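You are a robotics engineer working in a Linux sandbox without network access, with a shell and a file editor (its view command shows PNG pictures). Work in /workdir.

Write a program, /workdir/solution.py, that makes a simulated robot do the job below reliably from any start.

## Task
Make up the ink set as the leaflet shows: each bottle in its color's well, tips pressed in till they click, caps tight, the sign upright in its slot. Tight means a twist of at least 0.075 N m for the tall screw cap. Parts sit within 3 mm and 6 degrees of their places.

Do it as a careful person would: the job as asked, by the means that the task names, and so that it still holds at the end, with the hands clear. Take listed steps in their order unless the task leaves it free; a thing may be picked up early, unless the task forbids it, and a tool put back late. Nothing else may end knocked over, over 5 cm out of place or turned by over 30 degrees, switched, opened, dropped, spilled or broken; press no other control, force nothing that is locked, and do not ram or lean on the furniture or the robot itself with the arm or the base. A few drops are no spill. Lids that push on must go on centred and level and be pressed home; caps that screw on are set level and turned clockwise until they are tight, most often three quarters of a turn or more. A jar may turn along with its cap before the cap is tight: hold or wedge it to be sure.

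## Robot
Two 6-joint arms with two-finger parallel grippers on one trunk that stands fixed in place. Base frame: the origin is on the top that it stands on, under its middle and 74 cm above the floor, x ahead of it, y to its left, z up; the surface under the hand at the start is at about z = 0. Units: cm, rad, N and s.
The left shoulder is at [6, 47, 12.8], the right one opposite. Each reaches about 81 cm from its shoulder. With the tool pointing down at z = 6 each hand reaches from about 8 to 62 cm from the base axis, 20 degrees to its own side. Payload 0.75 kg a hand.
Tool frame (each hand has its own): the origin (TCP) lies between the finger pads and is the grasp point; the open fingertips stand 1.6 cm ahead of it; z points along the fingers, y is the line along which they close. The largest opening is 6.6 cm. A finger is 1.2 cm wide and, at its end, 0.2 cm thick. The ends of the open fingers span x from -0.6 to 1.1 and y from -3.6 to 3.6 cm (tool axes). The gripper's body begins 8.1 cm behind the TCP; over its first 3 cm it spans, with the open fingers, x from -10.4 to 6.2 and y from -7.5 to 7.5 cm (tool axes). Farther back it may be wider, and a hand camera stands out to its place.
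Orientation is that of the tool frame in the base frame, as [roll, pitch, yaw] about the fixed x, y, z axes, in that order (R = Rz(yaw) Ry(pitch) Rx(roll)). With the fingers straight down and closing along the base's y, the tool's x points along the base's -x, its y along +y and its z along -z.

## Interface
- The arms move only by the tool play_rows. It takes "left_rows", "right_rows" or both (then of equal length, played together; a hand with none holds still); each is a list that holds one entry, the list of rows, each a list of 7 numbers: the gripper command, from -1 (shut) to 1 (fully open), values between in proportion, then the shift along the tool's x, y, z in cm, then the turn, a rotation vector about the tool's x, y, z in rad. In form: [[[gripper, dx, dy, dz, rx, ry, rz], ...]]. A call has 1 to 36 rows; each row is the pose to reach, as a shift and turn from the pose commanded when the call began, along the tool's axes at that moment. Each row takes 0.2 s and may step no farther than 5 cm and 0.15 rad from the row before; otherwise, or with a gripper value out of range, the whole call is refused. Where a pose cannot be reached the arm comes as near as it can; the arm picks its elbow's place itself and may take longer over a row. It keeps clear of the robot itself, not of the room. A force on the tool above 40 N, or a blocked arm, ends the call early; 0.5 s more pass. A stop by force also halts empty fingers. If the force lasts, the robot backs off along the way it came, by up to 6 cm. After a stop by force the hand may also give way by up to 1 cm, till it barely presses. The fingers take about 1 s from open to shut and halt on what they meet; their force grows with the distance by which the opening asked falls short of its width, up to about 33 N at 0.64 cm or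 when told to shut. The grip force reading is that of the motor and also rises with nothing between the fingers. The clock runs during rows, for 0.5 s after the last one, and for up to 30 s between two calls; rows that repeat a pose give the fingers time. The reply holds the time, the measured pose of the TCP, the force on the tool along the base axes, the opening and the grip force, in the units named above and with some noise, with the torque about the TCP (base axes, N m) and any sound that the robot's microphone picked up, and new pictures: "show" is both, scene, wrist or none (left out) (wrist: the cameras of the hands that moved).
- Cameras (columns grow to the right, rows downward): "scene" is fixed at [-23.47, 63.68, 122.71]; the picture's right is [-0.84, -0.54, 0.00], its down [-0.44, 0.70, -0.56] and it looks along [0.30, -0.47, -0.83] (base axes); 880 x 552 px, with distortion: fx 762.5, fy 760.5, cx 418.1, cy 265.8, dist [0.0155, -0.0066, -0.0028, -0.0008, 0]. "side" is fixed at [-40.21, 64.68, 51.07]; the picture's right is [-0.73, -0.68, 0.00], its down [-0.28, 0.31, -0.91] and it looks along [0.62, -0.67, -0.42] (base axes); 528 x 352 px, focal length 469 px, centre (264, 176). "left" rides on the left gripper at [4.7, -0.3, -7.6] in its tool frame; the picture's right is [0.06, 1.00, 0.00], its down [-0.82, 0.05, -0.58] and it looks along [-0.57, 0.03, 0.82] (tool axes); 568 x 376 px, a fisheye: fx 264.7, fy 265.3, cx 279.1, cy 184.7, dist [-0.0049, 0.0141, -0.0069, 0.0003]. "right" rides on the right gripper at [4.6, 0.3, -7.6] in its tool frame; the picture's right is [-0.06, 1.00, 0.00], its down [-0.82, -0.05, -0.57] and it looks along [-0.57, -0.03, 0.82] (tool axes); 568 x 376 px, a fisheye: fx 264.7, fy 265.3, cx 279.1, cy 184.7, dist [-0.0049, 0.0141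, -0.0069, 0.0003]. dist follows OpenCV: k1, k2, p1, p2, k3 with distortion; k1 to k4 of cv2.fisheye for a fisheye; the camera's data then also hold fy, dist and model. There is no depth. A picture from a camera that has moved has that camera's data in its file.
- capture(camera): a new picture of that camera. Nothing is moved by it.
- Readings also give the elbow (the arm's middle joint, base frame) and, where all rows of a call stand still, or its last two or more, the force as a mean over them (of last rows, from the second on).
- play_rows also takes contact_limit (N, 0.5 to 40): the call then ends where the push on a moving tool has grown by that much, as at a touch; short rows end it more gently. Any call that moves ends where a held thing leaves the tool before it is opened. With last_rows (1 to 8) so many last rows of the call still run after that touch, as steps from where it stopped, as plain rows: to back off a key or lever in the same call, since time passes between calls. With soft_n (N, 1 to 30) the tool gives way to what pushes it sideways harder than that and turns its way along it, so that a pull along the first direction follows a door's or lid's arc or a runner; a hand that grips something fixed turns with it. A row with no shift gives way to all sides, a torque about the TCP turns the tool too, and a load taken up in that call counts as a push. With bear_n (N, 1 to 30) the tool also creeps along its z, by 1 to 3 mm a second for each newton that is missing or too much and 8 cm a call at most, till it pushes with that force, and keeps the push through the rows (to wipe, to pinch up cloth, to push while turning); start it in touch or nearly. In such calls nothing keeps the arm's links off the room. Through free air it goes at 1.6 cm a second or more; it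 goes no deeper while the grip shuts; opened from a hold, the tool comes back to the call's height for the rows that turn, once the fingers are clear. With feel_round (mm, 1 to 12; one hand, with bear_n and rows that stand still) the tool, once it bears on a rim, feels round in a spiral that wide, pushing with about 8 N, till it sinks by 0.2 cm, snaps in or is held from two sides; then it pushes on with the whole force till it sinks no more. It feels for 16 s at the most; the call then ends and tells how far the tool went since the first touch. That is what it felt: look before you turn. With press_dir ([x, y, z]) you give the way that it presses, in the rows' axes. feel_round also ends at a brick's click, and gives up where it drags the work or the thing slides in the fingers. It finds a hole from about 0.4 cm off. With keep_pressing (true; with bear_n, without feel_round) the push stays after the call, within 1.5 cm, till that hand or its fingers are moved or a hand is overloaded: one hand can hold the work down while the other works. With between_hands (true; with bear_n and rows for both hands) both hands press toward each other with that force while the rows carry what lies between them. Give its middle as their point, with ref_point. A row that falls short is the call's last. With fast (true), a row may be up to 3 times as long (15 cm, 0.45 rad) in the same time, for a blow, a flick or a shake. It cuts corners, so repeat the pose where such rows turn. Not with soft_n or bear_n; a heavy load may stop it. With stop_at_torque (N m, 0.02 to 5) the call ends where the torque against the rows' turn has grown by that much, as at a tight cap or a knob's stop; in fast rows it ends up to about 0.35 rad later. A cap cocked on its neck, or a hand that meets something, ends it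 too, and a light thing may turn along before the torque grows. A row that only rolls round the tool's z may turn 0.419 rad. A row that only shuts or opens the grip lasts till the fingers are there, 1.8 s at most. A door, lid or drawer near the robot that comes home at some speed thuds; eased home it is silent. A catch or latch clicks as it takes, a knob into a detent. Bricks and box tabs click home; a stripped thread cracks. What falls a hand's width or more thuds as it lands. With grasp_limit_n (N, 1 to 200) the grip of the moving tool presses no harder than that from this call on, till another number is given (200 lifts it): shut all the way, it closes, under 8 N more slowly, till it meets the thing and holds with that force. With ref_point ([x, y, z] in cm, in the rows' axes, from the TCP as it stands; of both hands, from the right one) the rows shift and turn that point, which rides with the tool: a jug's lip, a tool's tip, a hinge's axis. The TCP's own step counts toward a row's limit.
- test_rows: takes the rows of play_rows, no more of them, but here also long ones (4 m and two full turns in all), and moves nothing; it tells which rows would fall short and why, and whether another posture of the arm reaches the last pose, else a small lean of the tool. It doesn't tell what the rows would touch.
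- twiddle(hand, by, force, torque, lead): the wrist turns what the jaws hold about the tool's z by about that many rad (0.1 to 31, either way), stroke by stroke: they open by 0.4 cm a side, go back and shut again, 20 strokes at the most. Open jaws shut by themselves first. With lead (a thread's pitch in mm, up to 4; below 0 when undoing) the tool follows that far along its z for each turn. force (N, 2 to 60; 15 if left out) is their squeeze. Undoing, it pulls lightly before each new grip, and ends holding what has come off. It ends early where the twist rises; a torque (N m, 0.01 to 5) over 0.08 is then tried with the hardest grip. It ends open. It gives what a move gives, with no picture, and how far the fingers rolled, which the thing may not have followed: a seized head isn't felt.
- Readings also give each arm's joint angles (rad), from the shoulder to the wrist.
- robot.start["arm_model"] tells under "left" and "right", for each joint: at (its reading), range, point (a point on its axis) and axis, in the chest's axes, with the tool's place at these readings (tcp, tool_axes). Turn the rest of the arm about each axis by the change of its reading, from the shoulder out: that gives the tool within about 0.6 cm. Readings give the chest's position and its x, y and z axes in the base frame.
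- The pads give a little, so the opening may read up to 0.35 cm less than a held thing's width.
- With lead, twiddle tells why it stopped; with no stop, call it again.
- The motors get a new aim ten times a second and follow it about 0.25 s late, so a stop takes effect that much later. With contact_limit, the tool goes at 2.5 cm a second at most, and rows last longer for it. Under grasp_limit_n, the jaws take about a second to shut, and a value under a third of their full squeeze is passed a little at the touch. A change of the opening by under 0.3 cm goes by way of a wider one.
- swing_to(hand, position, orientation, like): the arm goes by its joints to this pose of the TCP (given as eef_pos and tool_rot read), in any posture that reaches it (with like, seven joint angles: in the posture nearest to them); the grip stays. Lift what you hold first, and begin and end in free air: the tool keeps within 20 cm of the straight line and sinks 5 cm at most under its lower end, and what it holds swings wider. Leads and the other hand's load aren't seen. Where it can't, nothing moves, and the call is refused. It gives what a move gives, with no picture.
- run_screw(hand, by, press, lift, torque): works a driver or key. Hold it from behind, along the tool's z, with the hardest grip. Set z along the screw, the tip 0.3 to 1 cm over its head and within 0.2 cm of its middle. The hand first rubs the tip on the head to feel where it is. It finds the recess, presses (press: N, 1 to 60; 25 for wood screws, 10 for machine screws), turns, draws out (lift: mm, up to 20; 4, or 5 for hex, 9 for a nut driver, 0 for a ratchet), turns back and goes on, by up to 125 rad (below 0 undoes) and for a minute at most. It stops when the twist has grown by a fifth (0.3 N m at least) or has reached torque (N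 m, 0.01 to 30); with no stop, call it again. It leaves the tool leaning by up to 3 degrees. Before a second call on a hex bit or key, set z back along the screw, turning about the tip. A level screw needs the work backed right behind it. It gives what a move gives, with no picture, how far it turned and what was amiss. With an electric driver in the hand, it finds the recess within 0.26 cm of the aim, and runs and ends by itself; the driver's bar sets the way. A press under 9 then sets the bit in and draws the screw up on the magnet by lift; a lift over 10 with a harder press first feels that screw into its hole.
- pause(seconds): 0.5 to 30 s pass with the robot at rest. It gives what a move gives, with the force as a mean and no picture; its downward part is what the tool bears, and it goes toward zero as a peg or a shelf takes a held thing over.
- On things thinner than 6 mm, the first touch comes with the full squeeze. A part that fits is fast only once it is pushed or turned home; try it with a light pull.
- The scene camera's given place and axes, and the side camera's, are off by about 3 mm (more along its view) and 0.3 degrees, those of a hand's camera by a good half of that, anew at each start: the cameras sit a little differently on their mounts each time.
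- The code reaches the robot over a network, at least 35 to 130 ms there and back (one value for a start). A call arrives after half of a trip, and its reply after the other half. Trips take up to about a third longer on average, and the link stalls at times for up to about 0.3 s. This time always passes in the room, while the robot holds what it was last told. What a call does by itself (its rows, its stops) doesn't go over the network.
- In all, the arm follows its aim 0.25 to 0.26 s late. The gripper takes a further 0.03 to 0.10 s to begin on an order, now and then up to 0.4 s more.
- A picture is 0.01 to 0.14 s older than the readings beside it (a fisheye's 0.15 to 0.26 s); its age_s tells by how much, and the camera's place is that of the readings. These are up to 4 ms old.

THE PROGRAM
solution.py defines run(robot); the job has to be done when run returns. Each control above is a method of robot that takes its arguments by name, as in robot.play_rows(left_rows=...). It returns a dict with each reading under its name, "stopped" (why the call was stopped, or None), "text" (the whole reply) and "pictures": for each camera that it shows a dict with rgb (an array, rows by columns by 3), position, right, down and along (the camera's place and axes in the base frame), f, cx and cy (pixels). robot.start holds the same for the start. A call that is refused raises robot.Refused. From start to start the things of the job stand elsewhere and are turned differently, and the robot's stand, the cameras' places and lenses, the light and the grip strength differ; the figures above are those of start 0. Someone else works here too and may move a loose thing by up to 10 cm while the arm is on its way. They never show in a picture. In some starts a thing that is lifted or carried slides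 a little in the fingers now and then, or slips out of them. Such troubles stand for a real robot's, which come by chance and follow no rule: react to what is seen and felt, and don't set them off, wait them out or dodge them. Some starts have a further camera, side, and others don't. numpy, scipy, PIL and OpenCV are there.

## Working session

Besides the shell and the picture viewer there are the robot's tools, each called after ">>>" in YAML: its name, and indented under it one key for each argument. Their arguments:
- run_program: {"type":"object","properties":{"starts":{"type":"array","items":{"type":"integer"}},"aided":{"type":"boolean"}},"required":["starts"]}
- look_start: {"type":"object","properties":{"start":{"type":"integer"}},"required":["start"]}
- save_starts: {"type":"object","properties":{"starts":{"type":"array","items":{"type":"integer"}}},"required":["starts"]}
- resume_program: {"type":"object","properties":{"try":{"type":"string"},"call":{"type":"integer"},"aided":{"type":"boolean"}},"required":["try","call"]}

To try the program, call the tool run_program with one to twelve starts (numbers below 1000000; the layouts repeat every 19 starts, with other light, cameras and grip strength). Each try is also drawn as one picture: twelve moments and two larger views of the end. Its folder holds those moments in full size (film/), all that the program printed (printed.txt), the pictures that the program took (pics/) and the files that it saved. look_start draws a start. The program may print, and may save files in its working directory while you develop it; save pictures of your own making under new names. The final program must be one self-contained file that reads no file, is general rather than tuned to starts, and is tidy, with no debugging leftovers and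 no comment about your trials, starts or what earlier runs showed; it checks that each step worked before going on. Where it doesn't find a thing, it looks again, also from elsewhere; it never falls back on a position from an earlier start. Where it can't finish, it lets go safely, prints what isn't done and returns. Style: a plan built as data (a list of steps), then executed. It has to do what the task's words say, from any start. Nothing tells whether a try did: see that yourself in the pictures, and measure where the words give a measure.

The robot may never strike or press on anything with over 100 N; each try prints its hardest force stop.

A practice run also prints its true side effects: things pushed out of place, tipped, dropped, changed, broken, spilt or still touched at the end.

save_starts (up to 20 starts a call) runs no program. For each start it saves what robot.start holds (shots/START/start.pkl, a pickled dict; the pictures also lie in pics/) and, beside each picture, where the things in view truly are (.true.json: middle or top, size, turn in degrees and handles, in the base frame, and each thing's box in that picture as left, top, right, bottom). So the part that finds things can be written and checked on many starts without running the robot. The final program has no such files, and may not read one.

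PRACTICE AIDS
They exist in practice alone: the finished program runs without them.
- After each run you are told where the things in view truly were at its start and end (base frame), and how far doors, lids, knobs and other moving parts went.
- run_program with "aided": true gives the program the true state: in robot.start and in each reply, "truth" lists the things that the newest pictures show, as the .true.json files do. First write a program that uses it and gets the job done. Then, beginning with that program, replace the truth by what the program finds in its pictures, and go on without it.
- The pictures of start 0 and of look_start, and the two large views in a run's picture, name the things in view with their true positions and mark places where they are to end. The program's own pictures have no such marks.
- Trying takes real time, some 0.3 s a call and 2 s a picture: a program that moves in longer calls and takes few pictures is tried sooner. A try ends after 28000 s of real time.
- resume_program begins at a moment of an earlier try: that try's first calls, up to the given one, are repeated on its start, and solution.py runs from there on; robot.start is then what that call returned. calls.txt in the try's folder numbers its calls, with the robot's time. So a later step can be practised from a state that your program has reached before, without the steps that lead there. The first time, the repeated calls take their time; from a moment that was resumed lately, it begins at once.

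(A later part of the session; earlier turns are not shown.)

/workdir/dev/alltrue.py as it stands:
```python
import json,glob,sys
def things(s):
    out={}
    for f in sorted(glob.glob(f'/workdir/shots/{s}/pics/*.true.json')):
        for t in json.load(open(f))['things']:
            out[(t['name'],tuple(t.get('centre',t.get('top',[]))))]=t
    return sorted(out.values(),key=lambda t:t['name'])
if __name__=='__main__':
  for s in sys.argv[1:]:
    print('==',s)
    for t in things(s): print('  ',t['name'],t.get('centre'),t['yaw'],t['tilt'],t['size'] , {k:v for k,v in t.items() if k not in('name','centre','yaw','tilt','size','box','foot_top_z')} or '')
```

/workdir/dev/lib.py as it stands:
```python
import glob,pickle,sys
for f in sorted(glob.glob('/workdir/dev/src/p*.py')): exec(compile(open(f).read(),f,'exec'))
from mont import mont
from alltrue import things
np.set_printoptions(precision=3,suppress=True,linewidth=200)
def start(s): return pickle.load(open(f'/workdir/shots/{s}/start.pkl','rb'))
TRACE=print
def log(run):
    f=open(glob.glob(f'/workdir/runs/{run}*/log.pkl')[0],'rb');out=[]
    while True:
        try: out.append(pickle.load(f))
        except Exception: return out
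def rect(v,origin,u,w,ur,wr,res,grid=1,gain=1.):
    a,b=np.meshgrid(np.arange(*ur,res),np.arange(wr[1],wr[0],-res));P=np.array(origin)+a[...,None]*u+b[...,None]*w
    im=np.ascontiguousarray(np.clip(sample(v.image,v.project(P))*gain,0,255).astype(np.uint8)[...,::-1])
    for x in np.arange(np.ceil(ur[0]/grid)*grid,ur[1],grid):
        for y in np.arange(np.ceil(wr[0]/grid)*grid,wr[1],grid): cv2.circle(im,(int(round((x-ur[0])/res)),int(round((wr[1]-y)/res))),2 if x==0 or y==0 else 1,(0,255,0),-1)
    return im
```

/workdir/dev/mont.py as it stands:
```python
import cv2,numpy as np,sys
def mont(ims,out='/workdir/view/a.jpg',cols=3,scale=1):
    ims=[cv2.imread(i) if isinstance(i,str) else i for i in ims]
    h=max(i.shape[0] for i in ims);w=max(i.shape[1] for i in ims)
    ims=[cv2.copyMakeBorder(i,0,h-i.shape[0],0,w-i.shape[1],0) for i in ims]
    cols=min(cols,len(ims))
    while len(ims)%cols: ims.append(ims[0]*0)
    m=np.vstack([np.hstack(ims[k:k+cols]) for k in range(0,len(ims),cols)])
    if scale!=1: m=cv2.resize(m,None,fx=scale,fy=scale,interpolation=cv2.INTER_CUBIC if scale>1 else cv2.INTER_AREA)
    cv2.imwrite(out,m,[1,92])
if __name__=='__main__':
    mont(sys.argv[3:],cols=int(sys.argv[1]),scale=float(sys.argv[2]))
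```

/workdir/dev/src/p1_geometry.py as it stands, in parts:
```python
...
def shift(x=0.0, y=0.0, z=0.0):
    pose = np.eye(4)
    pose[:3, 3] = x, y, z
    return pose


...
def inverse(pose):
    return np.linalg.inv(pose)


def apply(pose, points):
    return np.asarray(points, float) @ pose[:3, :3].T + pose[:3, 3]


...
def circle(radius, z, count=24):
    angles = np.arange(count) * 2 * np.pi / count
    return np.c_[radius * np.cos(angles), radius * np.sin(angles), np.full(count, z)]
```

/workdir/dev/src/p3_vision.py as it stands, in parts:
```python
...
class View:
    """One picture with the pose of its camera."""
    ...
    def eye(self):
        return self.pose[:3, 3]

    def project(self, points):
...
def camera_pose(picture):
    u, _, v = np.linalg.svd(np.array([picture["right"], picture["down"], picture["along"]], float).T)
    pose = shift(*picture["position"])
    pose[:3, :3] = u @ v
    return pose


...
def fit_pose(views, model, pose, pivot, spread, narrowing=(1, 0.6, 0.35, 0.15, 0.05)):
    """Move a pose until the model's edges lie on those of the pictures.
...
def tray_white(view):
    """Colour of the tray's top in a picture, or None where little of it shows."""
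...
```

View /workdir/view/a.jpg

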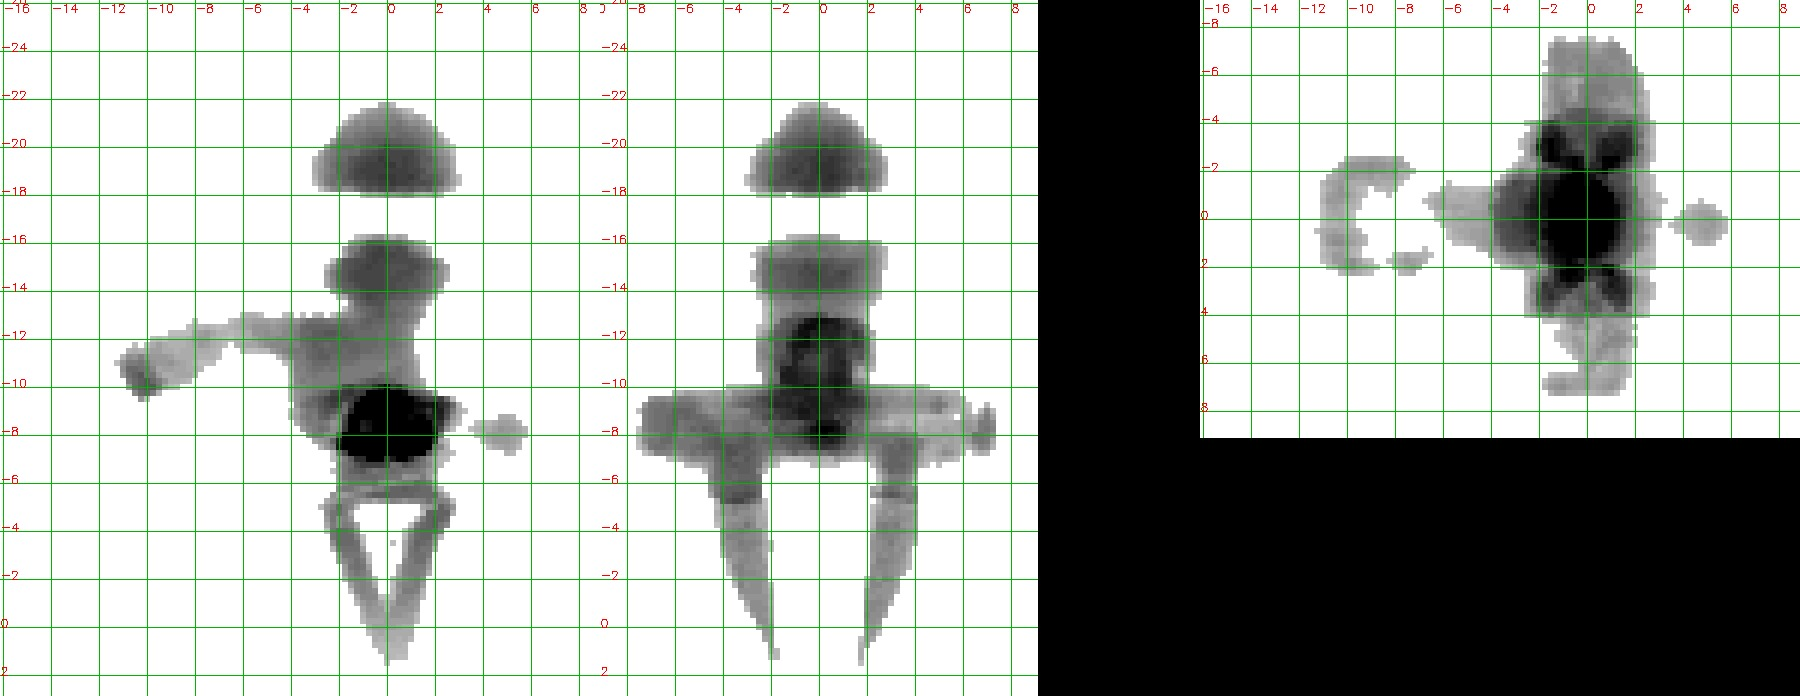

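View /workdir/view/b.jpg

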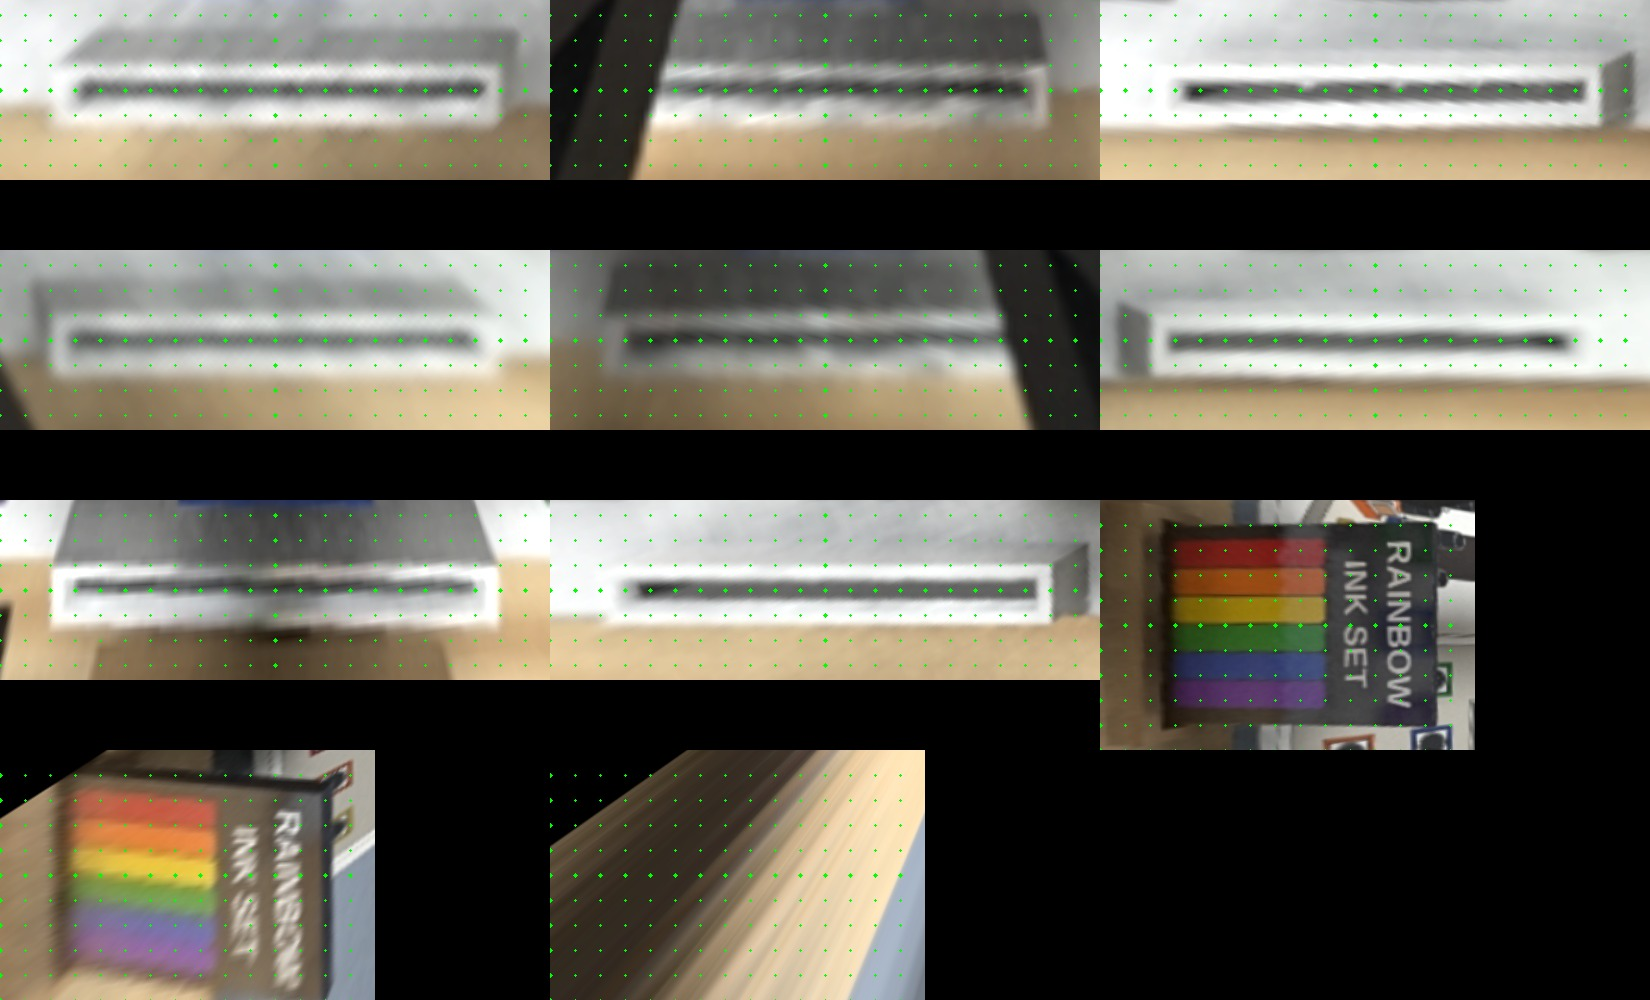

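```bash
cd /workdir/dev; cat >> lib.py <<'E'
def fixed_view(s,n='scene'):
    o=start(s);sg=[t for t in things(s) if 'sign' in t['name']][0]['centre'];base=shift(14.26-sg[0],-sg[1])
    pic=o['pictures'][n];v=View(pic,base@camera_pose(pic),np.ones(3));w=tray_white(v);v=View(pic,v.pose,w.mean()/w)
    f=fit_pose([v],station_edges,np.eye(4),np.zeros(3),np.diag([.8,.8,.5,.006,.006,.006]));v.pose=inverse(f.pose)@v.pose;v.base=base;return v
E
python3 -c "
from lib import *
from scipy.optimize import least_squares
V={s:fixed_view(s) for s in (0,1,5,8,13,15,3,9,16)}
def tri(obs,b=False):
    r=least_squares(lambda p:np.concatenate([V[s].project(apply(V[s].base,p) if b else p)-u for s,u in obs.items()]),[0,0,10.]);return r.x.round(1),r.fun.std().round(1)
print('top right',tri({13:(316.4,30),8:(687.2,42),0:(272,36),5:(124,117)}))
print('top left',tri({0:(113,177),5:(64,303),1:(697,194)}))
print('bot right',tri({13:(378,198.8),8:(591.2,234),1:(466,421)}))
print('bot left',tri({13:(154.8,295.2),0:(218,299),5:(282,459)}))
ims=[rect(V[s],[0,0,1.7],-Y,X,(8,34),(-18,2),.05,2) for s in (15,16)]
for s in (5,13,0):
    v=V[s];im=v.image.astype(np.uint8)[...,::-1].copy()
    for c,r,z in [((0,0),5,0),((0,0),5,3),((0,0),4,8),((-2,0),2.5,12),((-7,0),2.5,25),((-13,0),2.5,40)]+[((6,y),r,z) for y in(47,-47) for r,z in((10.5,.5),(7,7),(4.5,14))]:
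        cv2.polylines(im,[v.project(apply(v.base,circle(r,z)+[*c,0])).round().astype(int)],True,(0,255,0))
    ims.append(im[:400,360:])
mont(ims)
"
```

```text
top right (array([ 32.2, -17.9,  27.7]), np.float64(6.1))
top left (array([34.3, 20.9, 25.9]), np.float64(1.3))
bot right (array([ 18.6, -18.9,   1. ]), np.float64(9.2))
bot left (array([19.2, 20.9,  0.2]), np.float64(1.4))
```

View /workdir/view/a.jpg

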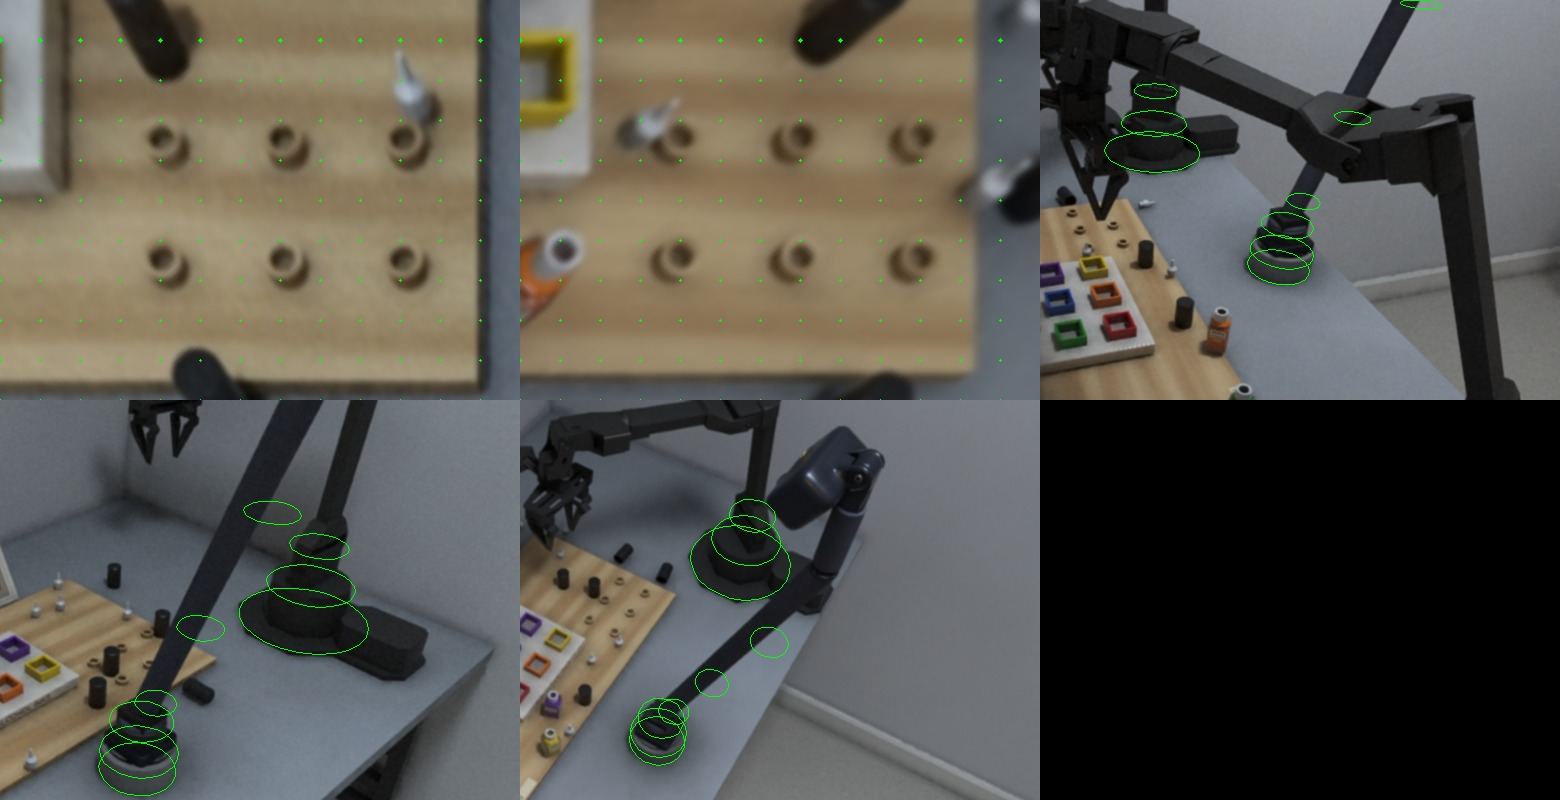

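```bash
cd /workdir/dev; ls -la . src; cat src/p1_geometry.py src/p2_models.py
```

```text
.:
total 344
drwxr-xr-x 4 agent agent   4096 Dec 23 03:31 .
drwxr-xr-x 8 agent agent   4096 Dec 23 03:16 ..
drwxr-xr-x 2 agent agent   4096 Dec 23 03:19 __pycache__
-rw-r--r-- 1 agent agent    553 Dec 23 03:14 alltrue.py
-rw-r--r-- 1 agent agent   2959 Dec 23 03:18 base.py
-rw-r--r-- 1 agent agent    417 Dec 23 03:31 build.py
-rw-r--r-- 1 agent agent   1580 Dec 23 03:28 fingerfit.py
-rw-r--r-- 1 agent agent   1219 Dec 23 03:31 harness.py
-rw-r--r-- 1 agent agent   1174 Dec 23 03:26 kinfit.py
-rw-r--r-- 1 agent agent   1403 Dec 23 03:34 lib.py
-rw-r--r-- 1 agent agent    683 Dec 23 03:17 mont.py
-rw-r--r-- 1 agent agent   1213 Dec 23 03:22 plot.py
-rw-r--r-- 1 agent agent 269679 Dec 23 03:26 poses.pkl
drwxr-xr-x 2 agent agent   4096 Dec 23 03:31 src
-rw-r--r-- 1 agent agent    838 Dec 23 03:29 t_station.py
-rw-r--r-- 1 agent agent   4384 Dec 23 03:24 tray0.py
-rw-r--r-- 1 agent agent   4580 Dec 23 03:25 tray1.py
-rw-r--r-- 1 agent agent   1122 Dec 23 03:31 x1.py
-rw-r--r-- 1 agent agent   1399 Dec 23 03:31 x2.py

src:
total 40
drwxr-xr-x 2 agent agent  4096 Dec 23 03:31 .
drwxr-xr-x 4 agent agent  4096 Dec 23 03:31 ..
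-rw-r--r-- 1 agent agent  2602 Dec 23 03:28 p1_geometry.py
-rw-r--r-- 1 agent agent   722 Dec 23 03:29 p2_models.py
-rw-r--r-- 1 agent agent 10910 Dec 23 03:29 p3_vision.py
-rw-r--r-- 1 agent agent  9447 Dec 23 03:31 p5_arm.py
"""Make up the ink set: bottles into their wells, tips clicked in, caps tightened, sign into its slot.

All poses are 4 x 4 matrices in cm.  The world frame lies on the table under the middle of the six
wells, x toward the leaflet and z up.  A part's frame lies in the middle of its foot, z along its axis.
"""
import itertools
from collections import namedtuple

import cv2
import numpy as np
from scipy.spatial.transform import Rotation

# ---------------------------------------------------------------------------------------------
# Geometry
# ---------------------------------------------------------------------------------------------

X, Y, Z = np.eye(3)


def unit(v):
    v = np.asarray(v, float)
    return v / np.maximum(np.linalg.norm(v, axis=-1, keepdims=True), 1e-12)


def shift(x=0.0, y=0.0, z=0.0):
    pose = np.eye(4)
    pose[:3, 3] = x, y, z
    return pose


def turn(vector):
    pose = np.eye(4)
    pose[:3, :3] = cv2.Rodrigues(np.asarray(vector, float))[0]
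    return pose


def rotvec(pose):
    return Rotation.from_matrix(pose[:3, :3]).as_rotvec()


def inverse(pose):
    return np.linalg.inv(pose)


def apply(pose, points):
    return np.asarray(points, float) @ pose[:3, :3].T + pose[:3, 3]


def nudged(pose, twist):
    """The pose shifted by twist[:3] and turned about its own origin by twist[3:], in world axes."""
    new = turn(twist[3:]) @ pose
    new[:3, 3] = pose[:3, 3] + twist[:3]
    return new


def twist_between(old, new):
    return np.r_[new[:3, 3] - old[:3, 3], rotvec(new[:3, :3] @ old[:3, :3].T)]


def raised(pose, height):
    return shift(z=height) @ pose


def lean(pose):
    """Angle between a frame's z and the vertical."""
    return float(np.arccos(np.clip(pose[2, 2], -1, 1)))


def heading(vector):
    return float(np.arctan2(vector[1], vector[0]))


def wrapped(angle, period=2 * np.pi):
    return (angle + period / 2) % period - period / 2


def pose_jacobian(function, values, step=1e-5):
    """Twist of function(values) per unit of each value."""
    here = function(values)
    columns = []
    for change in np.eye(len(values)) * step:
        there = function(values + change)
        spin = there[:3, :3] @ here[:3, :3].T
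        columns.append([*(there[:3, 3] - here[:3, 3]), spin[2, 1], spin[0, 2], spin[1, 0]])
    return np.array(columns).T / step


def box_corners(low, high):
    return np.array(list(itertools.product(*zip(low, high))), float)


def circle(radius, z, count=24):
    angles = np.arange(count) * 2 * np.pi / count
    return np.c_[radius * np.cos(angles), radius * np.sin(angles), np.full(count, z)]


# ---------------------------------------------------------------------------------------------
# The station and the parts
# ---------------------------------------------------------------------------------------------

Colour = namedtuple("Colour", "hue width well")
COLOURS = {
    "red": Colour(356, 14, (-3.4, 7.0)),
    "orange": Colour(22, 10, (-3.4, 0.0)),
    "yellow": Colour(52, 11, (-3.4, -7.0)),
    "green": Colour(130, 35, (3.4, 7.0)),
    "blue": Colour(222, 18, (3.4, 0.0)),
    "purple": Colour(268, 24, (3.4, -7.0)),
}
BOARD_Z, TRAY_Z, WELL_Z = 1.2, 3.05, 4.65
BOARD = np.array([[-16.3, -31.27], [17.42, 31.27]])
TRAY = np.array([[-7.34, -10.68], [8.69, 10.68]])
WELL_OUTSIDE, WELL_INSIDE = 1.85, 1.5
```

```bash
cd /workdir/dev; cat src/p3_vision.py
```

```text
# ---------------------------------------------------------------------------------------------
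# Pictures: cameras, colours, and fitting a model's edges to them
# ---------------------------------------------------------------------------------------------

class View:
    """One picture with the pose of its camera."""

    def __init__(self, picture, pose, balance):
        self.pose = pose
        self.focal = np.array([picture["f"], picture.get("fy", picture["f"])], float)
        self.centre = np.array([picture["cx"], picture["cy"]], float)
        self.fisheye = picture.get("model") == "fisheye"
        self.dist = np.array(picture.get("dist", np.zeros(5)), float)
        self.image = cv2.GaussianBlur((picture["rgb"] * balance).astype(np.float32), (0, 0), 0.8)
        self.free = np.ones(self.image.shape[:2], np.float32)
        if self.fisheye:
            rows, columns = np.indices(self.free.shape)
            self.free[np.hypot(columns - self.centre[0], rows - self.centre[1]) > 1.06 * self.focal[0]] = 0

    @property
    def eye(self):
        return self.pose[:3, 3]

    def project(self, points):
        x, y, z = np.moveaxis((np.asarray(points, float) - self.eye) @ self.pose[:3, :3], -1, 0)
        k = self.dist
        if self.fisheye:
            radius = np.hypot(x, y) + 1e-9
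            angle = np.arctan2(radius, z)
            gain = angle * np.polyval([*k[3::-1], 1], angle ** 2) / radius
            flat = x * gain, y * gain
        else:
            x, y = np.clip([x / np.maximum(z, 1), y / np.maximum(z, 1)], -1.5, 1.5)
            r2 = x * x + y * y
            gain = np.polyval([k[4], k[1], k[0], 1], r2)
            flat = (x * gain + 2 * k[2] * x * y + k[3] * (r2 + 2 * x * x),
                    y * gain + 2 * k[3] * x * y + k[2] * (r2 + 2 * y * y))
        return np.stack(flat, -1) * self.focal + self.centre


def camera_pose(picture):
    u, _, v = np.linalg.svd(np.array([picture["right"], picture["down"], picture["along"]], float).T)
    pose = shift(*picture["position"])
    pose[:3, :3] = u @ v
    return pose


def sample(image, pixels):
    """Values of an image at fractional pixels of any array shape; zero outside it."""
    count, width = pixels.size // 2, 512
    grid = np.zeros((count // width + 1, width, 2), np.float32)
    grid.reshape(-1, 2)[:count] = pixels.reshape(-1, 2)
    values = cv2.remap(image, grid, None, cv2.INTER_LINEAR)
    return values.reshape((-1,) + image.shape[2:])[:count].reshape(pixels.shape[:-1] + image.shape[2:])


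def to_hsv(rgb):
    flat = cv2.cvtColor(np.ascontiguousarray(rgb, np.float32).reshape(1, -1, 3), cv2.COLOR_RGB2HSV)
    return np.moveaxis(flat.reshape(rgb.shape), -1, 0)


def has_hue(rgb, hue, width, saturation):
    h, s, v = to_hsv(rgb)
    return (np.abs(wrapped(h - hue, 360)) < width) & (s > saturation) & (v > 20)


def hue_direction(hue):
    rgb = cv2.cvtColor(np.float32([[[hue, 1, 1]]]), cv2.COLOR_HSV2RGB).ravel()
    return unit(rgb - rgb.mean())


def is_pale(rgb):
    return (rgb.min(-1) > 0.68 * rgb.max(-1)) & (rgb.max(-1) > 50)


def is_wood(rgb):
    return has_hue(rgb, 35, 13, 0.22) & (rgb[..., 0] > 50)


def is_table(rgb):
    return (rgb[..., 2] > np.maximum(0.88 * rgb[..., 0], 50)) & (rgb[..., 2] < 1.6 * rgb[..., 0])


def is_dark(rgb):
    return rgb.max(-1) < 100


def is_anything(rgb):
    return rgb.max(-1) > 15


# Points on a model's edges with their outward directions, the colour direction in which the inside
# exceeds the outside, and tests for the colours on the two sides.
Edges = namedtuple("Edges", "points normals contrast inside outside")
Fit = namedtuple("Fit", "pose covariance found share")
LIGHTER = unit([1, 1, 1])


def edge_normals(points, along, outward, eye):
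    normals = unit(np.cross(along, points - eye))
    return normals * np.sign((normals * outward).sum(-1))[:, None]


def find_edges(view, edges, pixels, directions, reach):
    """For each point, whether a fitting edge lies within reach pixels of it, and how far out."""
    span = np.ceil(reach.max()) + 3
    steps = np.arange(-span, span + 0.1, 0.5)
    line = pixels[:, None] + directions[:, None] * steps[:, None]
    colours, free = sample(view.image, line), sample(view.free, line) > 0.9
    level = colours @ edges.contrast
    drop = level[:, :-2] - level[:, 2:]
    before, peak, after = drop[:, 4:-6], drop[:, 5:-5], drop[:, 6:-4]
    offsets = steps[6:-6]
    good = (peak > 2.5) & (peak >= before) & (peak >= after) & (np.abs(offsets) <= reach[:, None])
    good &= edges.inside(colours[:, 2:-10]) & edges.outside(colours[:, 12:]) & free[:, 4:-8] & free[:, 10:-2]
    best = np.arange(len(pixels)), (good * peak * np.exp(-(offsets / reach[:, None]) ** 2)).argmax(1)
    bend = before[best] - 2 * peak[best] + after[best]
    return good[best], offsets[best[1]] + 0.25 * (before[best] - after[best]) / np.minimum(bend, -1e-6)


def fit_pose(views, model, pose, pivot, spread, narrowing=(1, 0.6, 0.35, 0.15, 0.05)):
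    """Move a pose until the model's edges lie on those of the pictures.

    model(eye) gives the edges seen from a point, both in the model's frame.  The columns of spread
    are the independent twists about the pivot by which the pose is likely to be off.
    """
    anchor = shift(*pivot)
    carried = inverse(anchor) @ pose
    amounts = np.zeros(spread.shape[1])
    information = prior = np.eye(len(amounts))
    found = visible = 0
    for share in narrowing:
        rows, offsets, reaches, visible = [np.zeros((0, len(amounts)))], [[]], [[]], 0
        middle = pivot + spread[:3] @ amounts
        for view in views:
            for edges in model(apply(inverse(pose), view.eye)):
                points, normals = apply(pose, edges.points), edges.normals @ pose[:3, :3].T
                pixels = view.project(points)
                seen = sample(view.free, pixels) > 0.9
                if not seen.any():
                    continue
                points, normals, pixels = points[seen], normals[seen], pixels[seen]
                slope = (view.project(points + 0.01 * normals) - pixels) / 0.01
                row = np.c_[normals, np.cross(points - middle, normals)] @ spread
                row *= np.linalg.norm(slope, axis=1)[:, None]
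                reach = 1.8 + share * np.minimum(2.5 * np.linalg.norm(row, axis=1), 14)
                good, offset = find_edges(view, edges, pixels, unit(slope), reach)
                rows.append(row[good])
                offsets.append(offset[good])
                reaches.append(reach[good])
                visible += len(points)
        rows, reaches = np.vstack(rows), np.concatenate(reaches)
        goals = np.concatenate(offsets) + rows @ amounts
        for softness in (0.6, 0.4, 0.3, 0.3, 0.3):
            weighted = rows.T / (1 + ((goals - rows @ amounts) / (softness * reaches)) ** 2) ** 2
            information = prior + weighted @ rows
            amounts = np.linalg.solve(information, weighted @ goals)
        found = int((np.abs(goals - rows @ amounts) < 1.2).sum())
        pose = nudged(anchor, spread @ amounts) @ carried
    return Fit(pose, spread @ np.linalg.solve(information, spread.T), found, found / max(visible, 1))


def rectangle_edges(eye, corners, bottom, top, step, facing=1):
    """Outline of an upright block, or with facing = -1 of an upright shaft, as points and normals."""
    points, normals = [], []
    for axis, end in itertools.product((0, 1), (0, 1)):
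        low, high = corners[:, 1 - axis]
        along, outward = np.eye(3)[1 - axis], np.eye(3)[axis] * (2 * end - 1) * facing
        ahead = (eye[axis] - corners[end, axis]) * outward[axis]
        line = np.outer(np.linspace(low + 0.35, high - 0.35, int((high - low) / step)), along)
        line[:, axis], line[:, 2] = corners[end, axis], bottom if ahead > 0 else top
        wall = ahead * (top - bottom) / ((line - eye) ** 2).sum(1)
        line = line[(wall < 0.002) | (wall > 0.018)]  # a sliver of wall blurs its two edges into one
        points.append(line)
        normals.append(edge_normals(line, along, outward, eye))
    return np.vstack(points), np.vstack(normals)


def station_edges(eye):
    edges = [Edges(*rectangle_edges(eye, TRAY, BOARD_Z, TRAY_Z, 0.7), unit([-0.8, 0, 1]), is_pale, is_wood),
             Edges(*rectangle_edges(eye, BOARD, 0, BOARD_Z, 1.0), unit([1, 0, -1]), is_wood, is_table)]
    for colour in COLOURS.values():
        def painted(rgb, colour=colour):
            return has_hue(rgb, colour.hue, colour.width, 0.4)
        outlines = [rectangle_edges(eye, np.add(colour.well, [[-half], [half]]), TRAY_Z, WELL_Z, 0.45, facing)
                    for half, facing in ((WELL_OUTSIDE, 1), (WELL_INSIDE, -1))]
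        edges.append(Edges(*map(np.vstack, zip(*outlines)), hue_direction(colour.hue), painted, is_pale))
    return edges


def best_well_match(view, poses):
    """Of many guesses at the tray's pose, the one that puts the rims on their colours, and how well."""
    rim = np.array([(x, y, 0) for x, y in itertools.product((-1.7, 0, 1.7), repeat=2) if x or y])
    scores = np.zeros(len(poses))
    for colour in COLOURS.values():
        paint = has_hue(view.image, colour.hue, colour.width, 0.58 if colour.hue < 60 else 0.42)
        paint = cv2.GaussianBlur(paint.astype(np.float32), (0, 0), 2.5)
        points = np.einsum("nij,pj->npi", poses[:, :3, :3], rim + (*colour.well, WELL_Z)) + poses[:, None, :3, 3]
        scores += np.sqrt(sample(paint, view.project(points)).mean(1)) / len(COLOURS)
    return poses[scores.argmax()], scores.max()


def tray_white(view):
    """Colour of the tray's top in a picture, or None where little of it shows."""
    lanes = [(x, y) for x in (-6.3, 0) for y in np.arange(-10, 10.1, 0.5)]
    lanes += [(x, y) for y in (-9.8, -3.5, 3.5, 9.8) for x in np.arange(-6.5, 6.1, 0.5)]
    colours = sample(view.image, view.project(np.c_[lanes, np.full(len(lanes), TRAY_Z)]))
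    colours = colours[is_pale(colours) & (colours.min(1) > 70) & (colours.max(1) < 245)]
    return np.median(colours, axis=0) if len(colours) > 25 else None


# The outline of a finger as the hand's camera sees it, y counted from the finger's pad.
FINGER_OUTLINE = np.array([[1.92, 2.86, -4.0], [0.9, 0, 1.63], [-0.137, 0, 1.638], [-2.478, 0.592, -5.5]])


def finger_edges(opening):
    def model(eye):
        points, normals = [], []
        for side in (-1, 1):
            corners = (FINGER_OUTLINE + Y * opening / 2) * (1, side, 1)
            spans = np.linspace(0.35, 0.95, 12), np.linspace(0.25, 0.75, 6), np.linspace(0.05, 0.85, 14)
            for start, end, span in zip(corners, corners[1:], spans):
                line = start + np.outer(span, end - start)
                points.append(line)
                normals.append(edge_normals(line, end - start, line - corners.mean(0), eye))
        return [Edges(np.vstack(points), np.vstack(normals), -LIGHTER, is_dark, is_anything)]
    return model
```

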